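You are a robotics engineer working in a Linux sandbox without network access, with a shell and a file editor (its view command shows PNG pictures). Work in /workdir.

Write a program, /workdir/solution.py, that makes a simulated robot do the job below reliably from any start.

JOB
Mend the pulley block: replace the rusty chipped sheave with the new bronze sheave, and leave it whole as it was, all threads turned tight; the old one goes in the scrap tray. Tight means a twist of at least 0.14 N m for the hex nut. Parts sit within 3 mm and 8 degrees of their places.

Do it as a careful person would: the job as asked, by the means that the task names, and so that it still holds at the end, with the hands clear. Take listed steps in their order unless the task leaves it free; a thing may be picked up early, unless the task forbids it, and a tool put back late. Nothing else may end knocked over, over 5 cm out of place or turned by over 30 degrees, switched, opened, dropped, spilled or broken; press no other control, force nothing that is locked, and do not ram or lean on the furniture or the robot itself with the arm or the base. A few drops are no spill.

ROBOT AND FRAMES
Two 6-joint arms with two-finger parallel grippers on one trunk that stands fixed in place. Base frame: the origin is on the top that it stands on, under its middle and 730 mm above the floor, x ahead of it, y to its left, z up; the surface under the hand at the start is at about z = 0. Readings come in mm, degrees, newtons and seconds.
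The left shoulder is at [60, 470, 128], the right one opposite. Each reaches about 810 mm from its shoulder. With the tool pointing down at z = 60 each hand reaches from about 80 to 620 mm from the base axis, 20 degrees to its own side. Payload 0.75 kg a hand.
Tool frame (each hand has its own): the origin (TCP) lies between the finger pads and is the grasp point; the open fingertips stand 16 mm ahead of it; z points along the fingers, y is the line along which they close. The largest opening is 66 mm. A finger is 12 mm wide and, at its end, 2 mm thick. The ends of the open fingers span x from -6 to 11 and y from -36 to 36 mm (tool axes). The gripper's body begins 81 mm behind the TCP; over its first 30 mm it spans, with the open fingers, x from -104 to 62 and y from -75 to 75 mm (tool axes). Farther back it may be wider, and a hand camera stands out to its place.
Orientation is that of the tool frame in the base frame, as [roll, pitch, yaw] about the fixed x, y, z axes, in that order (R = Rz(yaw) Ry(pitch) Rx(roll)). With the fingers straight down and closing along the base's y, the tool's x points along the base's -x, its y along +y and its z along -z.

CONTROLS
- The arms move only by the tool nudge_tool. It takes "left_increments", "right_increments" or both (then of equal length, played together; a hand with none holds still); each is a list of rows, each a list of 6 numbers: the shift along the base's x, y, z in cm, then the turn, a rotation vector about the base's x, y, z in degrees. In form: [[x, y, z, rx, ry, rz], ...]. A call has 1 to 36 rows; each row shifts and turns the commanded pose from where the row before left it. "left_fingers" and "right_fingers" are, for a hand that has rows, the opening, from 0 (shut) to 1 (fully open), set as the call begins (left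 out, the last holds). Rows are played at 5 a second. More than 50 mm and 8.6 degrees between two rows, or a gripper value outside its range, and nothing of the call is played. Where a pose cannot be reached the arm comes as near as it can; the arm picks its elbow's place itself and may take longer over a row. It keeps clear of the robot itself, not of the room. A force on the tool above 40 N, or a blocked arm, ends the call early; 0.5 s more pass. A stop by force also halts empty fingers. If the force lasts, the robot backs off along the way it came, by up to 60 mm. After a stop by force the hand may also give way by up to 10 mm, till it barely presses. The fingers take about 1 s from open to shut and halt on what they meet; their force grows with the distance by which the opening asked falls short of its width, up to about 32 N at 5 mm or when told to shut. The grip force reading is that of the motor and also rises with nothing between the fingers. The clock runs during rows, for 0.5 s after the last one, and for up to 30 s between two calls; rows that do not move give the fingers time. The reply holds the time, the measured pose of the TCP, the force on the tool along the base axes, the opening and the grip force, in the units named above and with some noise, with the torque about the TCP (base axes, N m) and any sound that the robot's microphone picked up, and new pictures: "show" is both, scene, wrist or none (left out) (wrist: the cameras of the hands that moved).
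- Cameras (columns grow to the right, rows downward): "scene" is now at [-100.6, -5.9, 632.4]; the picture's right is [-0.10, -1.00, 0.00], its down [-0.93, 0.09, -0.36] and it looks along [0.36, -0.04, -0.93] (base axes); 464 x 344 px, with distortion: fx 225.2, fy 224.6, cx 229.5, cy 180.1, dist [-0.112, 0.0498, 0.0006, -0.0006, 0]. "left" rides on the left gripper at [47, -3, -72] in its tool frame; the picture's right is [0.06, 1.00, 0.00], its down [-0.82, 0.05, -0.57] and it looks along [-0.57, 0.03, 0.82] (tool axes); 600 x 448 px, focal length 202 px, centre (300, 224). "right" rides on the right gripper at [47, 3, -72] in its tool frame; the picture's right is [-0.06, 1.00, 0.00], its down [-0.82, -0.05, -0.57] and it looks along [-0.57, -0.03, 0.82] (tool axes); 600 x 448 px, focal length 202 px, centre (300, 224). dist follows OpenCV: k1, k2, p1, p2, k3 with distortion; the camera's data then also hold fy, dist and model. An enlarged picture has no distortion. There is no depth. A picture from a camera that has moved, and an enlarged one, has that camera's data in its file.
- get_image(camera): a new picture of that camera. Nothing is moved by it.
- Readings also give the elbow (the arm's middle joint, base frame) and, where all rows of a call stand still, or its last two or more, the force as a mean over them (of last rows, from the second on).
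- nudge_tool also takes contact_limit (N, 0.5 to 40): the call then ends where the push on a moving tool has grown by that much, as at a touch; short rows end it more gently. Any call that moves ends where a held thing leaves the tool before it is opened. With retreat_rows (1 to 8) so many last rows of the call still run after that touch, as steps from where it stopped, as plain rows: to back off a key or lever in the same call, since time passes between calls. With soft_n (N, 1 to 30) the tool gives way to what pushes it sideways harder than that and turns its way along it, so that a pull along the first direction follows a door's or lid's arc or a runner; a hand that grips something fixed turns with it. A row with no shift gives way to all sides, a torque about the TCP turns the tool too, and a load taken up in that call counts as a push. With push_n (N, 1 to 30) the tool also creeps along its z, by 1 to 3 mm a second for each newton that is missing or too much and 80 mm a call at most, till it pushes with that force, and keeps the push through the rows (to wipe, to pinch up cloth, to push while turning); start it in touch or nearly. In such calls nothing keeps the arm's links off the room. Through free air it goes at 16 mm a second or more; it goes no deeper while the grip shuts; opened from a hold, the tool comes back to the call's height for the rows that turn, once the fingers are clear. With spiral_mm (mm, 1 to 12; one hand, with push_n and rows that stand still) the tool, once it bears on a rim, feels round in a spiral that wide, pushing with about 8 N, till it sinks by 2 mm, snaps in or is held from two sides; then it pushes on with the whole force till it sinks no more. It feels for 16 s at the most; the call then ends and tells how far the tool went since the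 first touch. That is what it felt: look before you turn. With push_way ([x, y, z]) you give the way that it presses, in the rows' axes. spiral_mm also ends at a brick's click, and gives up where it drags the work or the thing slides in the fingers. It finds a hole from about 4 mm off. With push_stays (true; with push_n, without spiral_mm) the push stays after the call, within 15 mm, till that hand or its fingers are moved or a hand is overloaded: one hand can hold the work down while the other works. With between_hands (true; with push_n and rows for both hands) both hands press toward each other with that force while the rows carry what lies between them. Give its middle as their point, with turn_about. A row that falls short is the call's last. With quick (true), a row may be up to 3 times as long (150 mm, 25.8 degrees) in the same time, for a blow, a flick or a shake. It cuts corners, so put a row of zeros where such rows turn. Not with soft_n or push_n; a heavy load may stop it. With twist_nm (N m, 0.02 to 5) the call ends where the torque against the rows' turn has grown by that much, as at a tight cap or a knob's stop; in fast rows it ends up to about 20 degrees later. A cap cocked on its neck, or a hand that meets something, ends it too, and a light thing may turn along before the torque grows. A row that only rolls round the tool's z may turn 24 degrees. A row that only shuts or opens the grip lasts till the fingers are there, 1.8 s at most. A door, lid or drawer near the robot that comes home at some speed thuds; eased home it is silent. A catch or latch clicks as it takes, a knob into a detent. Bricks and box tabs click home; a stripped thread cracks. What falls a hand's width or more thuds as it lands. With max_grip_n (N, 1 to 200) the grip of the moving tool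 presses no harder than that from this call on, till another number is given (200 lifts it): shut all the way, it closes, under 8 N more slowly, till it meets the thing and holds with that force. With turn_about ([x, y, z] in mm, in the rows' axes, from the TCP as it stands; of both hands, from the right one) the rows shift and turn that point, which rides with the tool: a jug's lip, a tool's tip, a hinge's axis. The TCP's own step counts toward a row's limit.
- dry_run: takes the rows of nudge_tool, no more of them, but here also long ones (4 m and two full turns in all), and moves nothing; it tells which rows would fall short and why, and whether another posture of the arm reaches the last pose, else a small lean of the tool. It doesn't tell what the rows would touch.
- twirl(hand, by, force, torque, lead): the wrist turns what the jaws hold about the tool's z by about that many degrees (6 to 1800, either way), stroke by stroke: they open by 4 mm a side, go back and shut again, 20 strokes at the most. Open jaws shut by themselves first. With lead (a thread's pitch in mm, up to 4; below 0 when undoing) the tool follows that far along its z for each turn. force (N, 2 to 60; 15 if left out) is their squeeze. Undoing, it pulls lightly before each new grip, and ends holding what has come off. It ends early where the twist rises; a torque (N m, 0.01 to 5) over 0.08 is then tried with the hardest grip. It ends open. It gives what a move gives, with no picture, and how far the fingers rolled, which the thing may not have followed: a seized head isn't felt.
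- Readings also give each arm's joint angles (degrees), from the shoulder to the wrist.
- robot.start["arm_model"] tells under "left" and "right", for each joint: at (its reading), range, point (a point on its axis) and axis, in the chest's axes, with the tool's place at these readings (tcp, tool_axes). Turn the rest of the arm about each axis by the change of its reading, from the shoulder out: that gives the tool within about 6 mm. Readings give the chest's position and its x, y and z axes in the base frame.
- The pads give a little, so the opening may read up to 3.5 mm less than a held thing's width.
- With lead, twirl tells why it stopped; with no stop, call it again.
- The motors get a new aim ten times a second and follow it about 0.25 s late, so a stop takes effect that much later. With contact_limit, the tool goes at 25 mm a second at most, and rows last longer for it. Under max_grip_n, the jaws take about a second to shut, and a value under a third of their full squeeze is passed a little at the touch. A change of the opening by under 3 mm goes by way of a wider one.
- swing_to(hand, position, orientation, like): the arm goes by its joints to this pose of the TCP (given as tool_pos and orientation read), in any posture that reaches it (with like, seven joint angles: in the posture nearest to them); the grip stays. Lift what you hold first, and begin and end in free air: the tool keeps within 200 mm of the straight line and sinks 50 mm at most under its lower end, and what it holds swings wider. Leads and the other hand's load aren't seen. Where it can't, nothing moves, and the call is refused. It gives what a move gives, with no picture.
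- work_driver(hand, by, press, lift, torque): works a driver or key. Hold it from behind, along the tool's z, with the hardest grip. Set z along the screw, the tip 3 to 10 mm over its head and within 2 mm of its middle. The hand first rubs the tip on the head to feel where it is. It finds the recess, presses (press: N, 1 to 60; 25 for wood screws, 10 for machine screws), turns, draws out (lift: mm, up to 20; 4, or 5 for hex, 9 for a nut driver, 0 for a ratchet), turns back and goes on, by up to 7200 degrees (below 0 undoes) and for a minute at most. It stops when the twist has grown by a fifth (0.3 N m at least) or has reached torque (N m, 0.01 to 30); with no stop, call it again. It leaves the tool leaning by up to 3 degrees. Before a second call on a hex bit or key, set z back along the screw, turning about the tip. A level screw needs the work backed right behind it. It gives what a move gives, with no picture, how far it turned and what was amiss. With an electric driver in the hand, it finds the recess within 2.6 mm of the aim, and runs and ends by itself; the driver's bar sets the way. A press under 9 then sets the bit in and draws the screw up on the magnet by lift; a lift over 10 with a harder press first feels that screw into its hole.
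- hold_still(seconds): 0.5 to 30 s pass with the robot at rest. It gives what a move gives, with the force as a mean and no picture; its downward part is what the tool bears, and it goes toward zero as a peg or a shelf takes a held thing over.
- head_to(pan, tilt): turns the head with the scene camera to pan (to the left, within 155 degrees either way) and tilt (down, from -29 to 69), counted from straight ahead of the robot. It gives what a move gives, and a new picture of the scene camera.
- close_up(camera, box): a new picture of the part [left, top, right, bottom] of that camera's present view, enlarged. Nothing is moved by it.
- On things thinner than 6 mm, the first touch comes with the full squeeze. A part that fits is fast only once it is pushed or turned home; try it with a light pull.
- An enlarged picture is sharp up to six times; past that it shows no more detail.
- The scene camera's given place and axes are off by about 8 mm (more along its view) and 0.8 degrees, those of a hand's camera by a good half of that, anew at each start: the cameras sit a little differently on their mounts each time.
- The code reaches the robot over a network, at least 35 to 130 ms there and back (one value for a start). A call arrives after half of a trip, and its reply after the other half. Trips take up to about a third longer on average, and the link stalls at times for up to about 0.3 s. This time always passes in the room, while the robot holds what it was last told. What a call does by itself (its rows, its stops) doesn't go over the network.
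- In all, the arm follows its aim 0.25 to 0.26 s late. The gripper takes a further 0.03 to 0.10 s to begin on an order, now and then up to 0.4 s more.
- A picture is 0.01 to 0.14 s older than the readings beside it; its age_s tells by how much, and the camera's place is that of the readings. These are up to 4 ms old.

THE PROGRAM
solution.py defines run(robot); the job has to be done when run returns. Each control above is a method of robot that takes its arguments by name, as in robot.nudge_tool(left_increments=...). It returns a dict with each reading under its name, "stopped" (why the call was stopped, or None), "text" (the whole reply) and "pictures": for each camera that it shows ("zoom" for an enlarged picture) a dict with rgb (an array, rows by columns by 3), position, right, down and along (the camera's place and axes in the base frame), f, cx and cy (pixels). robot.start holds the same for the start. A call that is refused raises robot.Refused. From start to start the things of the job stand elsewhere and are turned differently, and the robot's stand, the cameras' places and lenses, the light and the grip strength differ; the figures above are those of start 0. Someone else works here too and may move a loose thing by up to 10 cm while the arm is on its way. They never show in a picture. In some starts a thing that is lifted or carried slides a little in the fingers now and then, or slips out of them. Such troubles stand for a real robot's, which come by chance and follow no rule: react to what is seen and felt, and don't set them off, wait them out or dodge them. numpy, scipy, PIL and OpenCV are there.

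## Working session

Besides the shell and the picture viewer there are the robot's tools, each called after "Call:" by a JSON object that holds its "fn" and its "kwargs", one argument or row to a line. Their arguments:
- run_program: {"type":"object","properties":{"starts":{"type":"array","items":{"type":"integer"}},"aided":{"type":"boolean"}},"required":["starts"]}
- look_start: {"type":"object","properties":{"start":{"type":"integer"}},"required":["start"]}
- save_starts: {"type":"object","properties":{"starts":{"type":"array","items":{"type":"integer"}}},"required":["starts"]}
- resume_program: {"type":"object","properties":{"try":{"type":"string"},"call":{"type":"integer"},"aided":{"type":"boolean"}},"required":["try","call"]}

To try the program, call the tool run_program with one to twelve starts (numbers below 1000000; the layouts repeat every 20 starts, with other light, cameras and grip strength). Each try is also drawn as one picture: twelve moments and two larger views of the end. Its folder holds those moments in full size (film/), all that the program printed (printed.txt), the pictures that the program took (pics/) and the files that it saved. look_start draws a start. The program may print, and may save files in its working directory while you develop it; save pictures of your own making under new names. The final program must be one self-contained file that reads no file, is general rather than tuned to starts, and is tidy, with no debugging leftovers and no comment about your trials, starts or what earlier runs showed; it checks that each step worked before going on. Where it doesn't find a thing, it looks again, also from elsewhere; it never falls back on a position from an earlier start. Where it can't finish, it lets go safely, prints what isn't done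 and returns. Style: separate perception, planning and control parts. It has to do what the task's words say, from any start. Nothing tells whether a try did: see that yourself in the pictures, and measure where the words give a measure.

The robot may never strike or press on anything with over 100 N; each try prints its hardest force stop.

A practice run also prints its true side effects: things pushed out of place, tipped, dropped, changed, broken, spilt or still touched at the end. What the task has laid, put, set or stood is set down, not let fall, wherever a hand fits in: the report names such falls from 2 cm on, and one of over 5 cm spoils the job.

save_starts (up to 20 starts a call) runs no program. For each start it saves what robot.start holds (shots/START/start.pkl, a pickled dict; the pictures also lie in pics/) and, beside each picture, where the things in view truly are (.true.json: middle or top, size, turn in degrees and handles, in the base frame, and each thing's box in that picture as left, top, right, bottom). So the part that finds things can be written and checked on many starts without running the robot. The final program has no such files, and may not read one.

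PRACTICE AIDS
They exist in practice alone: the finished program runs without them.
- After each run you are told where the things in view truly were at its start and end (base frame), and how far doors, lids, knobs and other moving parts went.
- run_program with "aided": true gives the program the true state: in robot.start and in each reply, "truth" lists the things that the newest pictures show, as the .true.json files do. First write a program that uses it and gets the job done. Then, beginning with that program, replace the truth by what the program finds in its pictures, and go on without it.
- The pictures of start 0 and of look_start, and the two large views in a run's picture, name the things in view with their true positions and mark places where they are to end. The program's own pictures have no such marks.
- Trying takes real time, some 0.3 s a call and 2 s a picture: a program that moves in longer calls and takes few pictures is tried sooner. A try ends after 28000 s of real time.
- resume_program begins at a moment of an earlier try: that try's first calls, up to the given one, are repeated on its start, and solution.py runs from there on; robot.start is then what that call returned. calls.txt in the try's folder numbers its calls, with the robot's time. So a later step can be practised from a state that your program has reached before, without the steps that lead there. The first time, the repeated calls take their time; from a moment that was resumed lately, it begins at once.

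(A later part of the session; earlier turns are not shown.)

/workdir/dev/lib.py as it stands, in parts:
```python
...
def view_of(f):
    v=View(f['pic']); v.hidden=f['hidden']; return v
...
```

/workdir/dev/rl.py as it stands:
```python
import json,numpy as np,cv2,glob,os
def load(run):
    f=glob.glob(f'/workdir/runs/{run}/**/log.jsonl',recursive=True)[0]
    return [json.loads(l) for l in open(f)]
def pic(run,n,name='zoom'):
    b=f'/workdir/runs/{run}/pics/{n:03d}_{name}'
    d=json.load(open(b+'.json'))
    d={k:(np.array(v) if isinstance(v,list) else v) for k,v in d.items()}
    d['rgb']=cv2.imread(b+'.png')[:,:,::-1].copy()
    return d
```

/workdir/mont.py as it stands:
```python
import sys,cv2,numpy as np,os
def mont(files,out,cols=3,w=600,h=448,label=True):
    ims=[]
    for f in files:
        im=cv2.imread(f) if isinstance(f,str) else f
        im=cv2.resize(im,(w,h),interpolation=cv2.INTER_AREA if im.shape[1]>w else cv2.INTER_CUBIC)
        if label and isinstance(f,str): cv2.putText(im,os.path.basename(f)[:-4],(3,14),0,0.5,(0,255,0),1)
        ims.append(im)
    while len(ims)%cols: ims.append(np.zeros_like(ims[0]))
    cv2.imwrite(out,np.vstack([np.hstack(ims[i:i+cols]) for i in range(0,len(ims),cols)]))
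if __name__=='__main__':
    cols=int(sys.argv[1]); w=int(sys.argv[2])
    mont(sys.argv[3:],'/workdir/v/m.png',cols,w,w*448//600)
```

```bash
cd /workdir && cat src/40_hand.py
```

```text
class Hand:
    """An arm with its camera: takes parts, lays them down, fits them on the block and turns nuts."""

    TIGHT = 0.17  # N m beyond the wrist's own friction; the job asks for 0.14

    def __init__(self, link, side, scene):
        self.arm = Arm(link, side)
        self.camera = HandCamera(link, self.arm)
        self.scene, self.block = scene, scene.block
        self.calibrated = False
        self.held, self.grip = None, None  # a part, and its pose in the tool's frame
        self.rest = np.array([300.0, np.sign(self.arm.chain.shoulder[1]) * 390, 220.0])

    # -- moving and looking --

    def move(self, target, step=35.0, **options):
        if not self.arm.move(target, step, **options) or np.linalg.norm(difference(target, self.arm.tool)[:3]) > 25:
            raise Trouble(f"the {self.arm.side} arm was stopped on its way")

    def travel(self, target, **options):
        """Goes to target over everything on the table; with a part, no higher than is needed."""
        points = route(self.arm, target[:3, 3])
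        if self.held:
            points[:, 2] = [self.grip[2, 3] + carry_height(self.held, point, self.block) for point in points]
            self.rise(points[0, 2] - 5, 5.0)
        self.move(target, 25.0 if self.held else 40.0, via=points, **options)

    def rise(self, height, step=12.0):
        """Goes straight up until the tool is at this height."""
        tool = self.arm.tool
        if tool[2, 3] < height - 2:
            self.move(within_reach(self.arm, raised(tool, height - tool[2, 3])), step, free=False)

    def park(self):
        """Takes the empty hand out of the other's way and out of the scene camera's view."""
        if distance(self.arm.tool[:3, 3], self.rest) > 40:
            self.rise(LOOK_HEIGHT - 8)
            roll = np.clip(self.arm.angles[5], -160 * DEG, 160 * DEG)
            self.travel(pointing_down(self.rest, self.rest[2], heading_for(self.arm, self.rest, roll)))

    def search(self, thing):
        """Looks for the thing from a few places above the table. Tells whether it was found."""
        places = [(x, np.sign(self.rest[1]) * 130) for x in (170, 330)]
        if thing.pose is not None and distance(thing.pose[:3, 3], self.arm.chain.shoulder) < 600:
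            places.insert(0, np.clip(thing.pose[:2, 3], (170, -250), (330, 250)))
        found = False
        while places and not found:
            self.travel(within_reach(self.arm, pointing_down(places.pop(0), 170.0, 0.0)), opening=FULL_OPENING)
            found = self.scene.search(self.camera, self.camera.picture(), thing, self.camera.pose[:2, 3])
        self.park()
        return found

    def look(self, thing, doubt=4.0):
        """Looks for the thing near its known pose, past whatever is held, and updates that pose."""
        for span in doubt, doubt + 25:
            view = self.camera.look_at(thing.surroundings(thing.pose, span + 4))
            if self.held:
                view.hide_behind(self.held.hull(self.arm.tool @ self.grip))
            yaw_doubt = min(15 * DEG, span * DEG) if thing.radius > 20 else np.pi
            found = self.camera.locate(view, thing.outline, thing.pose, span, min(yaw_doubt, thing.period / 2))
            if found is not None:
                thing.pose = found
                return
        self.calibrated &= thing is not self.block
        raise Trouble(f"the {thing.name} is not where it was")

    def calibrate(self, thing):
        """Learns how far the camera's mount and the arm's readings are off, by looking at a thing from several places."""
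        def viewpoint(turn, step=(0, 0)):
            above = pointing_down(thing.pose[:3, 3], LOOK_HEIGHT + 5, heading(expected) + turn)
            return within_reach(self.arm, above @ level(step))

        expected, sightings = thing.pose, []
        turn = handiest(self.arm, (0.0, np.pi), viewpoint)
        self.travel(viewpoint(turn), opening=FULL_OPENING)
        self.camera.refine_mount()
        self.camera.doubt_errors()
        self.look(thing, 35.0)
        self.camera.doubt_errors()
        for step in rectangle(30, 22):
            self.move(viewpoint(turn, step))
            self.look(thing, 10.0)
            sightings.append((self.arm.angles, apply(inverse(self.arm.tool), thing.pose[:3, 3])))
        self.camera.reconcile(sightings)
        self.arm.shift_frame(expected[:2, 3] - apply(self.arm.tool, sightings[-1][1])[:2])
        thing.pose, self.calibrated = expected, True

    def approach(self, part, yaw):
        """Brings the empty hand from its rest to above the part, and finds the part with its own camera."""
        thing = self.block if part.mounted else part
        if not self.calibrated:
            self.calibrate(self.block if spare_reach(self.arm, [self.block.pose[:3, 3]]) > 20 else thing)
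        target = within_reach(self.arm, pointing_down(self.block.place_of(part)[:3, 3], LOOK_HEIGHT, yaw))
        angles = self.arm.angles_for(target)
        if angles is not None and abs(angles[5] - self.arm.command[5]) > 90 * DEG:
            self.arm.roll(angles[5] - self.arm.command[5])
        self.travel(target, opening=FULL_OPENING)
        expected = thing.pose
        self.look(thing, 18.0)
        thing.pose = self.arm.shift_frame(expected[:2, 3] - thing.pose[:2, 3]) @ thing.pose

    def hover(self, part, yaw):
        """Goes from above the part to just over it, and looks again."""
        target = raised(part.grasp(self.block.place_of(part), yaw), part.height + 7 - part.grip_height * (not part.mounted))
        self.move(target, 12.0, via=[(*target[:2, 3], max(target[2, 3], LOOK_HEIGHT - 8))], opening=part.opening)
        self.look(self.block if part.mounted else part)

    def straddle(self, part, yaw):
        """Lowers the open fingers to either side of the part."""
        target = part.grasp(self.block.place_of(part), yaw)
        self.arm.settle(raised(target, self.arm.tool[2, 3] - target[2, 3]), (part.opening - part.width) / 4, 4.0, 3 * DEG)
        self.move(target, 5.0)
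        self.look(self.block if part.mounted else part)
        self.arm.settle(part.grasp(self.block.place_of(part), yaw), part.grip_play, 0.8)

    # -- taking and laying down --

    def shut_on(self, part):
        if abs(self.arm.set_fingers(0) - part.width) > 3.2:
            self.arm.set_fingers(max(part.opening, self.arm.opening + 8))
            raise Trouble(f"the fingers did not shut on the {part.name}")

    def hold(self, part, place):
        """Notes that the part at place is now in the fingers, which have centred it and squared it up."""
        tool = self.arm.tool
        reversed_ = len(part.turns_on_seat) == 1 and abs(wrap(heading(place) - heading(tool))) > np.pi / 2
        self.grip = inverse(tool) @ level(place[:3, 3], heading(tool) + np.pi * reversed_, place[2, 3])
        self.grip[1, 3] = 0.0
        self.held, self.arm.load, part.pose = part, part.weight, place

    def check_grip(self):
        """Measures how the part sits in the fingers."""
        if abs(self.arm.opening - self.held.width) > 5:
            raise Trouble(f"the {self.held.name} has slipped")
        grip = self.camera.in_hand(self.held, self.grip)
        if grip is None:
            raise Trouble(f"the {self.held.name} has shifted in the fingers")
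        self.grip = grip

    def take(self, part):
        """Lifts a part off the table or off the block."""
        place = self.block.place_of(part)
        turns = (0.0, np.pi) if part.mounted else np.arange(0, 2 * np.pi, 30 * DEG)
        turn = handiest(self.arm, turns, lambda turn: part.grasp(place, heading(place) + turn),
                        hindrance=lambda tool: finger_hindrance(self.scene.table, part, tool))
        yaw = heading(part.grasp(place, heading(place) + turn))
        self.approach(part, yaw)
        self.hover(part, yaw)
        self.straddle(part, yaw)
        self.shut_on(part)
        self.hold(part, self.block.place_of(part))
        self.lift()

    def lift(self):
        """Raises the part just gripped until it is clear of everything."""
        part = self.held
        self.rise(self.grip[2, 3] + carry_height(part, part.pose[:3, 3], self.block), 4.0 if part.mounted else 10.0)
        if part.mounted and (self.arm.tool @ self.grip)[2, 3] < STUD_TOP + 4:
            raise Trouble(f"the {part.name} does not come off")
        part.mounted = False
        self.check_grip()

    def let_go(self):
        """Opens the fingers where the part now rests, and leaves it."""
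        part, place = self.held, self.arm.tool @ self.grip
        self.held, self.arm.load = None, 0.0
        part.pose = level(place[:3, 3], heading(place))
        self.withdraw()

    def withdraw(self):
        """Ends any pressing, opens the fingers a little and takes them straight up."""
        self.arm.relax()
        self.arm.set_fingers(max(self.arm.opening + 12, 30))
        self.rise(LOOK_HEIGHT - 8)

    def set_down(self, place):
        """Lowers the held part onto the surface at place, until it bears on it, and lets go."""
        self.move(raised(place, 5.0) @ inverse(self.grip), 10.0)
        for _ in range(4):
            height = self.arm.tool[2, 3]
            depth = max(0.0, (self.arm.tool @ self.grip)[2, 3] - place[2, 3]) + 4.5
            self.arm.sink(depth)
            if height - self.arm.tool[2, 3] < depth - 2.5:
                break
        self.let_go()

    def carry(self, place):
        """Carries the held part to above place."""
        height = carry_height(self.held, place[:3, 3], self.block) - place[2, 3]
        self.travel(within_reach(self.arm, raised(place, height) @ inverse(self.grip)))
        self.check_grip()

    def lay_down(self, spot):
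        if self.held.period < np.pi:
            spot = level(spot[:3, 3], heading_for(self.arm, spot[:3, 3], np.clip(self.arm.angles[5], -2.5, 2.5)))
        self.carry(spot)
        self.set_down(spot)

    def lay_in(self, tray):
        def place(turn):
            return tray.pose @ level((0, 0), turn, TRAY_FLOOR)

        turn = handiest(self.arm, np.arange(45, 360, 90) * DEG, lambda turn: place(turn) @ inverse(self.grip),
                        self.arm.angles[5])
        for doubt in 30.0, 10.0:
            self.carry(place(turn))
            seen, found = self.camera.examine(tray, tray.pose, doubt, 15 * DEG, self.held.hull(self.arm.tool @ self.grip))
            if seen < 0.6:
                raise Trouble(f"the {tray.name} is not where it was")
            tray.pose = level(found[:2, 3], heading(tray.pose))
        self.set_down(place(turn))

    # -- fitting parts on the block --

    def tool_over_seat(self, turn, height):
        """The tool's pose that holds the part level over its seat, its underside at this height."""
        return self.block.pose @ level(self.held.seat[:3, 3], turn, height) @ inverse(self.grip)

    def look_past_held(self):
        """Refreshes the block's pose with the part over it. The cheek hides all but the stud under its hole."""
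        if not isinstance(self.held, Cheek):
            self.look(self.block)
            return
        end = np.sign(apply(inverse(self.block.pose), self.camera.pose[:3, 3])[0])
        stud = self.camera.stud(self.block.pose @ level((end * STUD_X, 0)))
        if stud is not None:
            self.block.pose = stud @ level((-end * STUD_X, 0))

    def look_from_beside(self, turn):
        """Finds the block from a place where the held part does not hide its posts."""
        part, over = self.held, self.tool_over_seat(turn, CARRY_HIGH)
        beside = max((over @ pose(step) for step in part.steps_aside),
                     key=lambda tool: min(self.arm.spare_reach(tool), distance(tool[:3, 3], MAST) - 120))
        self.travel(within_reach(self.arm, beside))
        self.check_grip()
        self.look(self.block, 15.0)
        if isinstance(part, Nut):  # the block's pose is now the cheek's, which has some play on the studs
            stud = self.camera.stud(self.block.pose @ level(part.seat[:3, 3]))
            if stud is not None:
                part.seat = raised(inverse(self.block.pose) @ stud, NUT_SEAT)

    def line_up(self, turn):
        """Holds the part a few mm over the posts with its holes in line with them. Returns the gap."""
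        part, arm = self.held, self.arm
        self.look_from_beside(turn)
        if isinstance(part, Cheek):
            self.move(within_reach(arm, self.tool_over_seat(turn, CARRY_HIGH)), 15.0)
        target = arm.above(self.tool_over_seat(turn, part.entry), 4.5)
        self.move(target, 5.0, via=[(*target[:2, 3], arm.tool[2, 3] - 3)])
        tolerance = np.r_[0.3, 0.3, 1.5, 1.3 * DEG, 1.3 * DEG, (0.4 if len(part.holes) > 1 else 2.0) * DEG]
        for trims in range(11):
            self.look_past_held()
            entry = self.tool_over_seat(turn, part.entry)
            gap = arm.tool[2, 3] - entry[2, 3]
            misses = apply(arm.above(entry, gap) @ self.grip, part.holes) - apply(arm.tool @ self.grip, part.holes)
            if np.linalg.norm(misses[:, :2], axis=1).max() < 0.5 + 0.05 * trims and gap < 7.5 and tilt(arm.tool @ self.grip) < 2 * DEG:
                return gap
            arm.trim(arm.above(entry, np.clip(gap, 3.5, 5.0)), tolerance)
        raise Trouble(f"the {part.name} could not be lined up")

    def start_on_posts(self, roll=0.0):
        """Puts the held part over the tips of its posts. Returns its turn on the seat."""
        part = self.held
        turn = handiest(self.arm, part.turns_on_seat, lambda turn: self.tool_over_seat(turn, part.entry), roll)
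        for _ in range(4):
            self.arm.sink(self.line_up(turn) + 5.5, press=True)
            print("entered", part.entry - (self.arm.tool @ self.grip)[2, 3])
            if (self.arm.tool @ self.grip)[2, 3] < part.entry - 1.0:
                return turn
            self.rise(self.grip[2, 3] + CARRY_HIGH, 5.0)
        self.calibrated = False
        raise Trouble(f"the {part.name} does not go on")

    def slide_on(self):
        """Slides the held sheave or cheek down to its seat and lets go."""
        part, turn = self.held, self.start_on_posts()
        for allowed in 2.0, 4.0, 6.0:  # mm; the part may have slid down in the fingers
            self.arm.move(self.tool_over_seat(turn, part.seat[2, 3] - 2), 2.5, free=False)
            print("slid", (self.arm.tool @ self.grip)[2, 3] - part.seat[2, 3])
            if (self.arm.tool @ self.grip)[2, 3] < part.seat[2, 3] + allowed:
                part.mounted = True
                return self.let_go()
            self.arm.load = 0.0
        raise Trouble(f"the {part.name} sticks above its seat")

    # -- turning nuts --

    def measure_nut(self, nut):
        """Sees how high the mounted nut stands, and how it is turned."""
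        found = self.camera.on_stud(self.block.place_of(nut), nut.lift)
        if found is None:
            self.calibrated = False
            raise Trouble(f"the {nut.name} is not seen on its stud")
        print("lift", nut.lift, found[2, 3] - NUT_SEAT)
        nut.lift = float(np.clip(found[2, 3] - NUT_SEAT, 0.0, nut.THREAD))
        nut.seat = level(nut.seat[:3, 3], heading(found) - heading(self.block.pose), NUT_SEAT)

    def reach_for_nut(self, nut, sense):
        """Puts the open fingers round a mounted nut, with the wrist ready to turn in this sense."""
        place = self.block.place_of(nut)
        low, high = roll_range(self.arm, nut.grasp(place, 0.0))
        yaw = heading_for(self.arm, place[:3, 3], (low if sense > 0 else high) + sense * 36 * DEG)
        self.approach(nut, yaw)
        self.hover(nut, yaw)
        self.measure_nut(nut)
        self.straddle(nut, yaw)

    def stroke(self, nut, end, step=23.5 * DEG, **options):
        """Turns the gripped nut until the wrist is at end, following the thread. Tells whether it got there."""
        start, height, lift = self.arm.angles[5], nut.grip_height, nut.lift
        nut.lift = min(nut.THREAD, lift - (end - start) / (2 * np.pi) * nut.PITCH)
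        done = self.arm.roll(end - self.arm.command[5], nut.grip_height - height, step, **options)
        nut.lift = min(nut.THREAD, lift - (self.arm.angles[5] - start) / (2 * np.pi) * nut.PITCH)
        print("stroke", done, round(nut.lift, 2), self.arm.tool[2, 3].round(1), round(self.arm.angles[5] / DEG, 1), round(self.arm.twist, 3), self.arm.opening)
        return done

    def regrip(self, nut, end, recentre):
        """Opens, turns the wrist by whole flats toward end and shuts on the nut again."""
        arm = self.arm
        arm.set_fingers(22)
        if abs(end - arm.command[5]) >= nut.period:
            arm.roll(np.trunc((end - arm.command[5]) / nut.period) * nut.period)
        if recentre or abs(arm.tool[2, 3] - FINGERTIP - NUT_SEAT - nut.grip_height) > nut.height_play:
            self.recentre(nut)
        self.shut_on(nut)

    def recentre(self, nut):
        """Looks at the nut between the open fingers and sets them square round it."""
        arm = self.arm
        self.look(self.block)
        self.measure_nut(nut)
        target = nut.grasp(self.block.place_of(nut), heading(arm.tool))
        miss = arm.fingertip_miss(target)
        print("recentre", miss[:3], miss[3:] / DEG)
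        if abs(miss[5]) > 3 * DEG:
            beyond = abs(arm.command[5] - miss[5]) > ROLL_LIMIT
            arm.roll(-miss[5] + beyond * np.sign(miss[5]) * nut.period)
        if np.hypot(*miss[:2]) > 1.3 or abs(miss[2]) > nut.height_play:
            arm.set_fingers(nut.opening)
            arm.settle(pointing_down(target[:3, 3], target[2, 3], heading(arm.tool)), 0.8, 0.9 * nut.height_play, 2 * DEG)

    def comes_away(self):
        """Tries the gripped nut with a light pull."""
        height, pull = self.arm.tool[2, 3], self.arm.give(6.0) + 2
        self.arm.sink(-pull, press=True)
        print("pull", pull, self.arm.tool[2, 3] - height, self.arm.reading("wrist_force"))
        if self.arm.tool[2, 3] < height + pull / 2:
            self.arm.relax()
            return False
        return True

    def unscrew(self, nut):
        """Turns a nut off its stud and lifts it."""
        arm = self.arm
        self.reach_for_nut(nut, -1)
        low, high = roll_range(arm, arm.tool)
        self.shut_on(nut)
        self.stroke(nut, arm.command[5] - 12 * DEG, 3 * DEG)
        remaining = (nut.THREAD + 0.7 - nut.lift) / nut.PITCH * 2 * np.pi
        for count in range(24):
            remaining -= arm.command[5] - low
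            place, height = self.block.place_of(nut), arm.tool[2, 3]
            if not self.stroke(nut, low):
                break
            lifted_off = remaining < 2 * np.pi and arm.tool[2, 3] > height + 2.2
            if (remaining < 0 or lifted_off) and self.comes_away():
                self.hold(nut, raised(place, arm.tool[2, 3] - height))
                return self.lift()
            self.regrip(nut, high, count % 3 == 0 or remaining < high - low)
        raise Trouble(f"the {nut.name} does not come off")

    def start_nut(self):
        """Sets the held nut on its stud and gives it its first turn."""
        nut = self.held
        self.start_on_posts(-100 * DEG)
        nut.mounted, nut.lift, self.held = True, nut.THREAD, None
        self.stroke(nut, roll_range(self.arm, self.arm.tool)[1], 15 * DEG, twist_nm=0.12)
        self.arm.relax()

    def run_down(self, nut, end):
        """One stroke down the thread: fast while the nut is well above the cheek. Tells whether it ran freely."""
        free_run = (nut.lift - 1.2) / nut.PITCH * 2 * np.pi
        if free_run > 20 * DEG:
            return self.stroke(nut, min(end, self.arm.command[5] + free_run), twist_nm=0.12)
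        return self.stroke(nut, end, 4.5 * DEG, twist_nm=0.075)

    def pull_round(self, nut):
        """A short turn of the seated nut, bearing down so that the block stays put. Tells whether the twist got high.

        The twist either ends the turn or, in a weak grip, forces the fingers apart.
        """
        arm, width = self.arm, self.arm.opening
        arm.sink(arm.give(8.0), press=True)
        stopped = not self.stroke(nut, arm.command[5] + 20 * DEG, 5 * DEG, twist_nm=self.TIGHT)
        hard = stopped or arm.opening > width + 0.6
        if not stopped:
            arm.relax()
        return hard

    def tighten(self, nut, low, high):
        """Pulls the seated nut round until it has twice taken the twist and hardly yields. Tells whether it did."""
        def grip_afresh():
            self.regrip(nut, low if self.arm.command[5] > high - 30 * DEG else self.arm.command[5], True)
            return heading(nut.seat)

        hard_pulls, turn = 0, grip_afresh()
        for _ in range(5):
            if nut.lift > 2.5:
                break
            hard = self.pull_round(nut)
            before, turn = turn, grip_afresh()
            hard_pulls, yielded = hard_pulls + hard, abs(wrap(turn - before, nut.period))
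            if hard_pulls >= 2 and yielded < 5 * DEG:
                return True
            if not hard and yielded > 14 * DEG:
                break
        return False

    def screw_down(self, nut):
        """Runs the gripped nut down its thread and tightens it."""
        low, high = roll_range(self.arm, self.arm.tool)
        stops = 0
        for count in range(36):
            if self.arm.command[5] > high - 30 * DEG:
                self.regrip(nut, low, count % 3 == 0 or nut.lift < 3)
            stops = 0 if self.run_down(nut, high) else stops + 1
            if stops and nut.lift < 2 and self.tighten(nut, low, high):
                return self.withdraw()
            if stops > 3:
                break
        raise Trouble(f"the {nut.name} does not come down tight")
```

```bash
cd /workdir && cat src/50_job.py; cat /tmp/t1.py; cat dev/lib.py; cat mk.sh; cat dev/log.py dev/dbg.py
```

```text
# ======================================================================================
# The job
# ======================================================================================

class Job:
    """The steps of the repair. Each starts from a fresh look at the table, and is repeated if it fails."""

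    ATTEMPTS = 5

    def __init__(self, robot):
        self.link = Link(robot)
        self.scene = Scene(self.link)
        self.block = self.scene.block
        self.hands = [Hand(self.link, side, self.scene) for side in ("left", "right")]

    def steps(self):
        scene = self.scene
        return ([(f"take off the {part.name}", self.take_off, part) for part in (*scene.nuts, scene.cheek)]
                + [(f"put the {scene.old.name} in the {scene.tray.name}", self.scrap, scene.old)]
                + [(f"put on the {part.name}", self.put_on, part) for part in (scene.new, scene.cheek)]
                + [(f"screw the {nut.name} tight", self.screw_on, nut) for nut in scene.nuts])

    def find(self, *things):
        """Finds the block and these things anew; those that the head does not see, with the hands' cameras."""
        for thing in self.scene.survey([self.block] + [thing for thing in things if not getattr(thing, "mounted", False)]):
            if not any(hand.search(thing) for hand in self.hands):
                raise Trouble(f"the {thing.name} is nowhere to be seen")

    def lay_aside(self, hand, hands):
        """Lays the part in hand on a free spot that is handy for these hands."""
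        place = hand.arm.tool @ hand.grip
        hand.lay_down(free_spot(self.scene, hand.held, place[:3, 3], heading(place), [other.arm for other in hands]))

    def fetch(self, part, goal):
        """Gets the part into a hand that reaches goal, if need be by way of the other hand and the table."""
        places = [self.block.place_of(part)[:3, 3], goal[:3, 3]]
        hand = nearest_hand(self.hands, places)
        giver, taker = (nearest_hand(self.hands, [place]) for place in places)
        if spare_reach(hand.arm, places) < 22 and giver is not taker:
            giver.take(part)
            self.lay_aside(giver, self.hands)
            giver.park()
            self.find(part)
            hand = taker
        hand.take(part)
        return hand

    def take_off(self, part):
        self.find(part)
        if part.mounted:
            hand = nearest_hand(self.hands, [self.block.place_of(part)[:3, 3]])
            hand.unscrew(part) if isinstance(part, Nut) else hand.take(part)
            self.lay_aside(hand, [hand])

    def scrap(self, part):
        tray = self.scene.tray
        self.find(part, tray)
        if not tray.holds(part):
            self.fetch(part, tray.pose).lay_in(tray)
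            self.park()
            self.find(part, tray)
        if not tray.holds(part):
            raise Trouble(f"the {part.name} is not in the {tray.name}")

    def put_on(self, part):
        self.find(part)
        if not part.mounted:
            self.fetch(part, self.block.pose).slide_on()

    def screw_on(self, nut):
        self.find(nut)
        seat = self.block.pose @ nut.seat
        hand = nearest_hand(self.hands, [seat[:3, 3]])
        if not nut.mounted:
            hand = self.fetch(nut, seat)
            hand.start_nut()
        elif nut.lift > 4:  # its thread has not taken well
            hand.unscrew(nut)
            hand.start_nut()
        else:
            hand.reach_for_nut(nut, 1)
            hand.shut_on(nut)
        hand.screw_down(nut)

    def park(self):
        for hand in self.hands:
            hand.park()

    def clear_hands(self):
        """Lays down whatever is still held, and takes both hands away."""
        for hand in self.hands:
            if hand.held and (hand.held.mounted or hand.arm.opening < 4):
                hand.let_go()
            elif hand.held:
                self.lay_aside(hand, [hand])
            elif hand.arm.tool[2, 3] < LOOK_HEIGHT - 12 or hand.arm.opening < 20:
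                hand.withdraw()
        self.park()

    def attempt(self, name, step, part):
        """Tells whether the step could be done."""
        for _ in range(self.ATTEMPTS):
            try:
                self.clear_hands()
                print("STEP", name, self.link.readings["clock"])
                step(part)
                return True
            except Trouble as trouble:
                print(f"While trying to {name}: {trouble}.")
        return False

    def run(self):
        for hand in self.hands:
            hand.arm.synchronise()
        steps = self.steps()
        while steps and self.attempt(*steps[0]):
            steps.pop(0)
        self.clear_hands()
        print("Not done: " + "; ".join(name for name, _, _ in steps) + "." if steps else "The pulley block is mended.")


def run(robot):
    Job(robot).run()
import sys; sys.path.insert(0,'/workdir/dev')
from lib import *
import lib
F=[f for f in pickle.load(open('/tmp/n_020_start31.pkl','rb')) if f['n'] in (412,413,424,425,436,437,448,449)]
ims=[]
for f in F:
    v=view_of(f); rel=f['rel']
    # level guess
    o=loose_nut_outline(inverse(rel)[:3,3]); offs=offset_grid(4,0.25,np.arange(-30,30,3)*DEG)
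    sc=placement_scores(v,o,rel,offs,0.1)
    res=[]
    for p in peaks(np.c_[offs[:,:2,3],np.arctan2(offs[:,1,0],offs[:,0,0])],sc/sc.max(),1.0,5):
        fit=Fit(v,loose_nut_outline,lambda x: rel@level(x[:2],x[3],x[2]),np.diag([9,9,1,1.])**2,np.r_[p[:2],0,p[2]],(0.6,0.6,0.4))
        res.append(fit)
    g=v.rgb[...,1]; noise=1.48*np.median(np.abs(g-cv2.GaussianBlur(g,(0,0),2)))
    b=cv2.GaussianBlur(v.rgb,(0,0),1.0); gm=np.sqrt((np.diff(b,axis=1)**2).mean(-1))
    print(f['n'],round(f['share'],2),[round(r.share,2) for r in res],'px/mm',(v.focal[0]/rel[2,3]).round(1),'noise',noise,'grad',np.percentile(gm,[50,90,99]))
    ims.append(draw(v,max(res,key=lambda r:r.share),str(f['n'])))
for i,im in enumerate(ims): cv2.imwrite(f'/tmp/i{i}.png',im)
import sys,glob,pickle; sys.path.insert(0,'/workdir/dev'); sys.path.insert(0,'/workdir')
exec(''.join(open(f).read() for f in sorted(glob.glob('/workdir/src/*.py'))))
from mont import mont
from rl import load,pic
def draw(view,fit,txt=''):
    im=view.rgb[:,:,::-1].astype(np.uint8).copy()
    px=fit.outline.in_view(view,fit.relative)[0]; sh=view.shows(px)
    for q,m,s in zip(px,fit.met,sh):
        if abs(q).max()<5000: cv2.circle(im,(int(q[0]*16),int(q[1]*16)),18,(0,255,0) if m else (255,0,255) if s else (255,128,0),-1,cv2.LINE_AA,4)
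    cv2.putText(im,f"{fit.matches} {fit.share:.2f} {txt}",(3,30),0,0.7,(0,255,255),2); return im
def view_of(f):
    v=View(f['pic']); v.hidden=f['hidden']; return v
np.set_printoptions(precision=2,suppress=True,linewidth=200)
#!/bin/bash
# usage: mk.sh [experiment files]  -> development build
cd /workdir; cat src/*.py "$@" dev/log.py dev/dbg.py > solution.py; python3 -m py_compile solution.py; date

class Logged:
    """development only: writes every call and reply to log.jsonl"""
    def __init__(self, robot):
        import json
        self._r=robot; self.start=robot.start; self.Refused=robot.Refused; self._n=0; self._p=0
        self._f=open('log.jsonl','w'); self._w('start',{},robot.start)
    def _w(self,name,kw,r):
        import json
        d={k:v for k,v in r.items() if k!='pictures'}
        pics=list((r.get('pictures') or {}).keys())
        if pics and name!='start': self._p+=1
        self._f.write(json.dumps(dict(n=self._n,call=name,kw=kw,pic=self._p if pics else None,pics=pics,r=d),default=lambda o:o.tolist())+'\n'); self._f.flush()
    def note(self,**kw):
        import json
        self._f.write(json.dumps(dict(n=self._n,call='note',kw=kw,pic=None,pics=[],r={}),default=lambda o:o.tolist())+'\n'); self._f.flush()
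    def __getattr__(self,name):
        fn=getattr(self._r,name)
        def call(**kw):
            self._n+=1
            r=fn(**kw); self._w(name,kw,r); return r
        return call

# ---------- development only ----------
import time as _time
_T0=_time.process_time()
_fit_init=Fit.__init__
_N=[0]; _ROBOT=[None]
def _dbg_fit(self,view,shape,place,prior,start,spans):
    _fit_init(self,view,shape,place,prior,start,spans)
    im=view.rgb[:,:,::-1].astype(np.uint8).copy()
    px=self.outline.in_view(view,self.relative)[0]; sh=view.shows(px)
    for q,m,s in zip(px,self.met,sh):
        if abs(q).max()<5000: cv2.circle(im,(int(q[0]*16),int(q[1]*16)),14,(0,255,0) if m else (255,0,255) if s else (255,128,0),-1,cv2.LINE_AA,4)
    n=_ROBOT[0]._n if _ROBOT[0] else 0
    cv2.putText(im,f"{self.matches} {self.share:.2f}",(3,40),0,0.7,(0,255,255),2)
    _N[0]+=1; cv2.imwrite(f"fit_{n:03d}_{_N[0]:03d}.jpg",im,[1,90])
    print(f"   [{n}] fit {getattr(shape,'__name__','?')} n={self.matches} share={self.share:.2f}")
Fit.__init__=_dbg_fit
_move=Arm.move
def _dbg_move(self,target,*a,**k):
    ok=_move(self,target,*a,**k); d=difference(self.tool,target)
    print(f"   [{_ROBOT[0]._n}] {self.side[0]} move to {np.round(target[:3,3],1)} err {np.round(d[:3],1)} {np.round(d[3:]/DEG,1)} F {self.reading('wrist_force')} w {self.opening}",'' if ok else 'STOP')
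    return ok
Arm.move=_dbg_move
_trim=Arm.trim
def _dbg_trim(self,target,*a,**k):
    q=self.angles; ok=_trim(self,target,*a,**k); d=difference(self.tool,target)
    print(f"   [{_ROBOT[0]._n}] {self.side[0]} trim err {np.round(d[:3],1)} {np.round(d[3:]/DEG,1)} dq {np.round((self.angles-q)/DEG,2)} sag {np.round(self.extra_sag/DEG,1)}")
    return ok
Arm.trim=_dbg_trim
_call=Link.call
def _dbg_call(self,control,**k):
    r=_call(self,control,**k)
    extra=[l for l in r['text'].split('\n') if not l.startswith(('left_','right_','clock','chest','head pan')) and 'joints allow' not in l and 'of its own' not in l]
    if extra and extra!=['taken']: print(f"   [{_ROBOT[0]._n}] {control} t={r.get('clock')}:",' | '.join(extra).replace('; the commanded pose is now the measured one',''))
    return r
Link.call=_dbg_call
_look=Hand.look
def _dbg_look(self,thing,*a,**k):
    p=thing.pose; _look(self,thing,*a,**k); d=difference(thing.pose,p)
    print(f"   [{_ROBOT[0]._n}] look {thing.name} at {np.round(thing.pose[:2,3],1)} {heading(thing.pose)/DEG:.1f} moved {np.round(d[:2],1)} {d[5]/DEG:.1f} tool z {self.arm.tool[2,3]:.1f} tilt {tilt(self.arm.tool)/DEG:.1f}")
Hand.look=_dbg_look
_cg=Hand.check_grip
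def _dbg_cg(self):
    g=self.grip; _cg(self); d=difference(self.grip,g)
    print(f"   [{_ROBOT[0]._n}] grip {self.held.name} {np.round(self.grip[:3,3],1)} lean {np.round(self.grip[:2,2]/DEG,1)} changed {np.round(d[:3],1)} {np.round(d[3:]/DEG,1)}")
Hand.check_grip=_dbg_cg
_sv=Scene.survey
def _dbg_sv(self,things):
    r=_sv(self,things)
    print(f"   [{_ROBOT[0]._n}] survey",[(t.name,None if t.pose is None else (*np.round(t.pose[:2,3]).tolist(),round(heading(t.pose)/DEG))) for t in things],'missing',[t.name for t in r])
    return r
Scene.survey=_dbg_sv
_fs=free_spot
def free_spot(scene,part,*a):
    p=_fs(scene,part,*a); im=cv2.applyColorMap(np.clip(scene.table.room*3,0,255).astype(np.uint8),cv2.COLORMAP_VIRIDIS)
    c=((apply(p,np.c_[part.corners,np.zeros(len(part.corners))])[:,:2]-TableMap.CORNER)/2).astype(np.int32)[:,::-1].copy()
    cv2.polylines(im,[c],True,(0,0,255),2); cv2.imwrite(f"spot_{_ROBOT[0]._n:03d}.jpg",im[::-1,::-1]); return p
_mn=Hand.measure_nut
def _dbg_mn(self,nut):
    _mn(self,nut); print(f"   [{_ROBOT[0]._n}] nut turn {wrap(heading(nut.seat),60*DEG)/DEG:.1f}")
Hand.measure_nut=_dbg_mn
_st=HandCamera.stud
def _dbg_st(self,guess,*a):
    r=_st(self,guess,*a); print(f"   [{_ROBOT[0]._n}] stud off",None if r is None else (r-guess)[:2,3]); return r
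HandCamera.stud=_dbg_st
_cal=Hand.calibrate
def _dbg_cal(self,thing):
    _cal(self,thing); print(f"   [{_ROBOT[0]._n}] calibrated {self.arm.side} on {thing.name}",self.arm.errors[:6]/DEG,self.arm.errors[6:])
Hand.calibrate=_dbg_cal
_run=run
def run(robot):
    np.set_printoptions(precision=2,suppress=True,linewidth=200)
    _ROBOT[0]=Logged(robot)
    import sys,io,contextlib,traceback
    with open('out.txt','w') as f, contextlib.redirect_stdout(f):
        try: _run(_ROBOT[0])
        except Exception: traceback.print_exc(file=f)
        print('cpu',round(_time.process_time()-_T0,1))
    print(''.join(l for l in open('out.txt') if l.startswith(('While','Not done','The pulley','Trace')) or 'Error' in l)[-400:])
```

```bash
cd /workdir && python3 /tmp/t1.py && ls /tmp/n_020* && cat dev/replay.py && cat /tmp/rp2.py && python3 mont.py 4 400 /tmp/i[0-7].png
```

```text
412 0.36 [np.float64(0.63), np.float64(0.35), np.float64(0.4), np.float64(0.36), np.float64(0.26)] px/mm 11.0 noise 1.4722146 grad [0.4  1.02 6.7 ]
413 0.33 [np.float64(0.61), np.float64(0.39), np.float64(0.41), np.float64(0.38), np.float64(0.29)] px/mm 4.8 noise 1.500144 grad [ 0.43  1.2  14.21]
424 0.58 [np.float64(0.58), np.float64(0.33), np.float64(0.38), np.float64(0.33), np.float64(0.26)] px/mm 11.3 noise 1.4630176 grad [0.39 0.97 6.32]
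425 0.42 [np.float64(0.64), np.float64(0.37), np.float64(0.4), np.float64(0.37), np.float64(0.31)] px/mm 4.9 noise 1.5062132 grad [ 0.43  1.2  14.01]
436 0.58 [np.float64(0.59), np.float64(0.33), np.float64(0.37), np.float64(0.33), np.float64(0.25)] px/mm 11.3 noise 1.464254 grad [0.39 0.98 6.28]
437 0.32 [np.float64(0.61), np.float64(0.61), np.float64(0.4), np.float64(0.4), np.float64(0.31)] px/mm 4.9 noise 1.495029 grad [ 0.42  1.17 13.59]
448 0.59 [np.float64(0.59), np.float64(0.34), np.float64(0.39), np.float64(0.37), np.float64(0.26)] px/mm 11.0 noise 1.463537 grad [0.39 1.01 6.8 ]
449 0.33 [np.float64(0.59), np.float64(0.38), np.float64(0.35), np.float64(0.33), np.float64(0.29)] px/mm 4.8 noise 1.494823 grad [ 0.41  1.12 12.73]
/tmp/n_020_start21.pkl
/tmp/n_020_start22.pkl
/tmp/n_020_start25.pkl
/tmp/n_020_start26.pkl
/tmp/n_020_start30.pkl
/tmp/n_020_start31.pkl
/tmp/n_020_start32.pkl
/tmp/n_020_start33.pkl
/tmp/n_020_start34.pkl
/tmp/n_020_start35.pkl
/tmp/n_020_start36.pkl
/tmp/n_020_start38.pkl
"""replays a run's own solution.py on its logged replies and collects every Fit"""
import sys,os,glob,pickle,io,contextlib,tempfile; sys.path.insert(0,'/workdir/dev')
from rl import *
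class End(BaseException): pass
class Fake:
    class Refused(Exception): pass
    def __init__(s,run,upto=10**9):
        s.run=run; s.L=[e for e in load(run) if e['call']!='note']; s.i=0; s.upto=upto
        s.nums=sorted({int(os.path.basename(f).split('_')[0]) for f in glob.glob(f'/workdir/runs/{run}/pics/*.png')})
        s.start=s.reply(s.L[0]); s._n=0
    def reply(s,e):
        r=dict(e['r'])
        if e['pics']:
            if e['pic']>=len(s.nums): raise End
            r['pictures']={p:pic(s.run,s.nums[e['pic']],p) for p in e['pics']}
        return r
    def note(s,**k): pass
    def __getattr__(s,name):
        def call(**kw):
            s.i+=1
            if s.i>=len(s.L) or s.L[s.i]['call']!=name or s.i>s.upto: raise End
            s._n=s.L[s.i]['n']
            if 'refused' in s.L[s.i]['r']: raise s.Refused(s.L[s.i]['r']['refused'])
            return s.reply(s.L[s.i])
        return call
def fits(run,upto=10**9):
    src=open(f'/workdir/runs/{run}/solution.py').read().split('\nclass Logged')[0]
    G={}; exec(src,G); out=[]; F=Fake(run,upto); init=G['Fit'].__init__
    def hook(self,view,shape,*a,**k):
        init(self,view,shape,*a,**k)
        out.append(dict(run=run,n=F._n,shape=getattr(shape,'__name__','?'),rel=self.relative,share=self.share,matches=self.matches,hidden=view.hidden.copy(),camera=view.camera,
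            pic=dict(rgb=view.rgb.astype(np.uint8),f=view.focal[0],cx=view.centre[0]+.5,cy=view.centre[1]+.5,position=view.camera[:3,3],right=view.camera[:3,0],down=view.camera[:3,1],along=view.camera[:3,2])))
    G['Fit'].__init__=hook
    with contextlib.redirect_stdout(io.StringIO()):
        try: G['run'](F)
        except (End,Exception) as e: pass
    return out
def view_of(f,G):
    v=G['View'](f['pic']); v.hidden=f['hidden']; return v
if __name__=='__main__':
    out=[]
    for run in sys.argv[2:]:
        o=fits(run); print(run,len(o)); out+=o
    pickle.dump(out,open(sys.argv[1],'wb'))
import sys; sys.path.insert(0,'/workdir/dev')
from replay import *
for s in sys.argv[1:]:
    best={}
    for f in fits(s):
        if f['shape'] in('loose_nut_outline','nut_outline','sheave_outline','stud_outline') and (f['n'] not in best or f['share']>best[f['n']]['share']): best[f['n']]=f
    o=list(best.values())
    pickle.dump(o,open(f'/tmp/n_{s}.pkl','wb')); print(s,len(o),sorted((round(f['share'],2),f['shape'][:5],f['n']) for f in o)[:9],flush=True)
```

View /workdir/v/m.png

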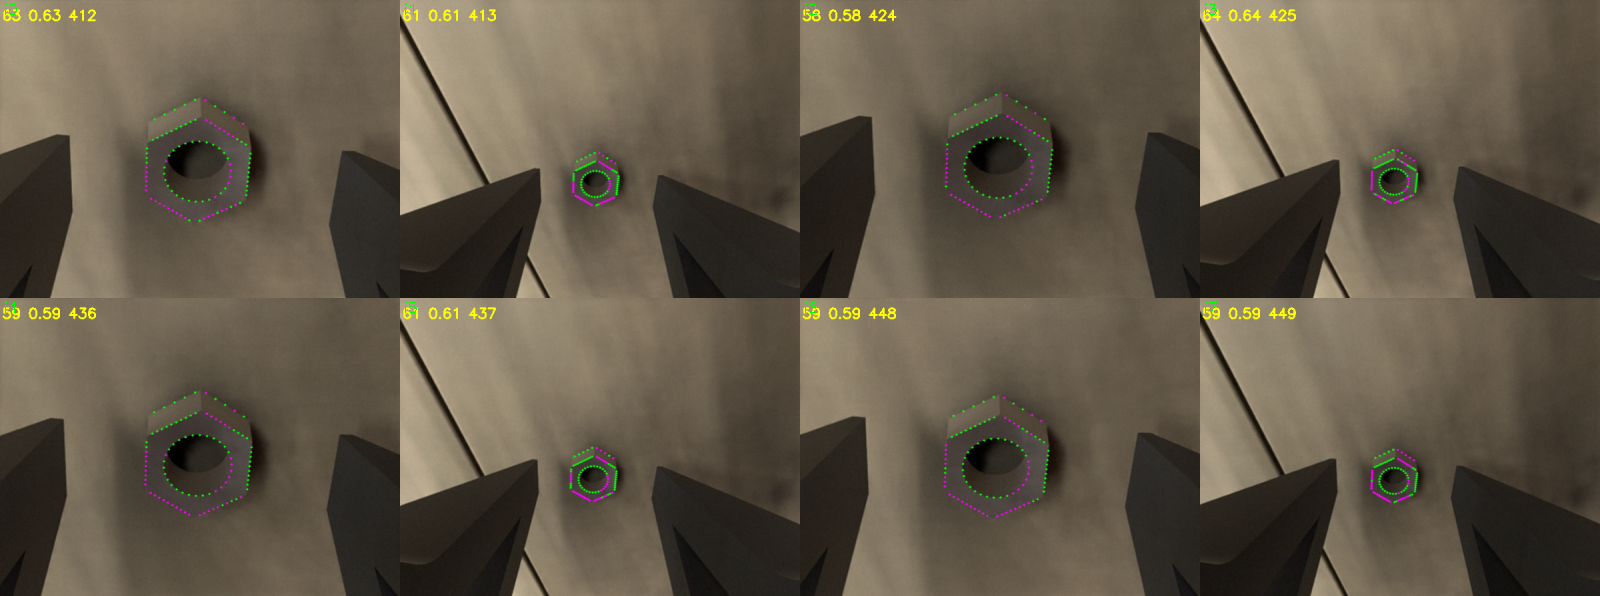

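```bash
cd /workdir && cat > /tmp/t2.py <<'E'
import sys; sys.path.insert(0,'/workdir/dev')
import lib
from lib import *
import time
F=[f for p in sorted(glob.glob('/tmp/n_020_start*.pkl')) for f in pickle.load(open(p,'rb')) if f['shape']=='loose_nut_outline']
print(len(F))
pickle.dump(F,open('/tmp/loose.pkl','wb'))
for f in F:
    v=view_of(f); rel=f['rel']
    b=cv2.GaussianBlur(v.rgb,(0,0),1.0); d=np.diff(b,axis=1); gm=np.sqrt((d**2).mean(-1))
    if f['share']<0.8: print(f['run'][-2:],f['n'],round(f['share'],2),'px/mm',(v.focal[0]/rel[2,3]).round(1),'dist',rel[2,3].round(),'grad',np.percentile(gm,[50,90]),'lum',np.median(abs(d.mean(-1))).round(2),'chr',np.median(abs(d[...,0]-d[...,2])).round(2))
E
python3 /tmp/t2.py
```

```text
217
22 300 0.79 px/mm 1.6 dist 767.0 grad [0.33 2.  ] lum 0.31 chr 0.17
22 312 0.71 px/mm 12.7 dist 105.0 grad [0.26 0.78] lum 0.23 chr 0.16
25 281 0.68 px/mm 11.2 dist 111.0 grad [0.31 0.81] lum 0.28 chr 0.17
25 283 0.79 px/mm 11.5 dist 101.0 grad [0.29 0.77] lum 0.26 chr 0.16
25 388 0.76 px/mm 9.9 dist 100.0 grad [0.28 0.73] lum 0.25 chr 0.16
26 310 0.79 px/mm 11.0 dist 106.0 grad [0.31 1.47] lum 0.28 chr 0.18
30 299 0.77 px/mm 9.5 dist 117.0 grad [0.48 1.28] lum 0.42 chr 0.27
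30 301 0.78 px/mm 9.9 dist 106.0 grad [0.46 1.21] lum 0.41 chr 0.26
30 411 0.77 px/mm 9.7 dist 108.0 grad [0.46 1.23] lum 0.41 chr 0.26
31 398 0.01 px/mm 9.5 dist 110.0 grad [0.36 0.84] lum 0.32 chr 0.2
31 399 0.09 px/mm 3.8 dist 111.0 grad [0.43 1.11] lum 0.39 chr 0.22
31 406 0.28 px/mm 2.2 dist 689.0 grad [0.35 1.1 ] lum 0.31 chr 0.19
31 412 0.36 px/mm 11.0 dist 111.0 grad [0.4  1.02] lum 0.36 chr 0.21
31 413 0.33 px/mm 4.8 dist 110.0 grad [0.43 1.2 ] lum 0.39 chr 0.22
31 424 0.58 px/mm 11.3 dist 110.0 grad [0.39 0.97] lum 0.35 chr 0.21
31 425 0.42 px/mm 4.9 dist 110.0 grad [0.43 1.2 ] lum 0.39 chr 0.22
31 436 0.58 px/mm 11.3 dist 110.0 grad [0.39 0.98] lum 0.35 chr 0.21
31 437 0.32 px/mm 4.9 dist 110.0 grad [0.42 1.17] lum 0.38 chr 0.22
31 448 0.59 px/mm 11.0 dist 111.0 grad [0.39 1.01] lum 0.35 chr 0.21
31 449 0.33 px/mm 4.8 dist 112.0 grad [0.41 1.12] lum 0.37 chr 0.22
32 299 0.0 px/mm 11.2 dist 117.0 grad [0.23 0.55] lum 0.2 chr 0.13
32 300 0.0 px/mm 4.7 dist 124.0 grad [0.25 0.63] lum 0.22 chr 0.14
32 307 0.11 px/mm 1.6 dist 727.0 grad [0.5  1.53] lum 0.44 chr 0.26
32 315 0.75 px/mm 11.5 dist 107.0 grad [0.26 0.73] lum 0.23 chr 0.14
35 292 0.0 px/mm 9.3 dist 112.0 grad [0.25 0.65] lum 0.23 chr 0.13
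35 293 0.01 px/mm 4.3 dist 99.0 grad [0.32 1.05] lum 0.31 chr 0.15
35 300 0.06 px/mm 1.8 dist 672.0 grad [0.52 1.83] lum 0.47 chr 0.27
36 415 0.79 px/mm 9.6 dist 114.0 grad [0.4  0.98] lum 0.35 chr 0.22
38 266 0.76 px/mm 1.8 dist 752.0 grad [0.65 1.94] lum 0.58 chr 0.35
38 404 0.76 px/mm 9.4 dist 107.0 grad [0.31 0.77] lum 0.27 chr 0.17
```

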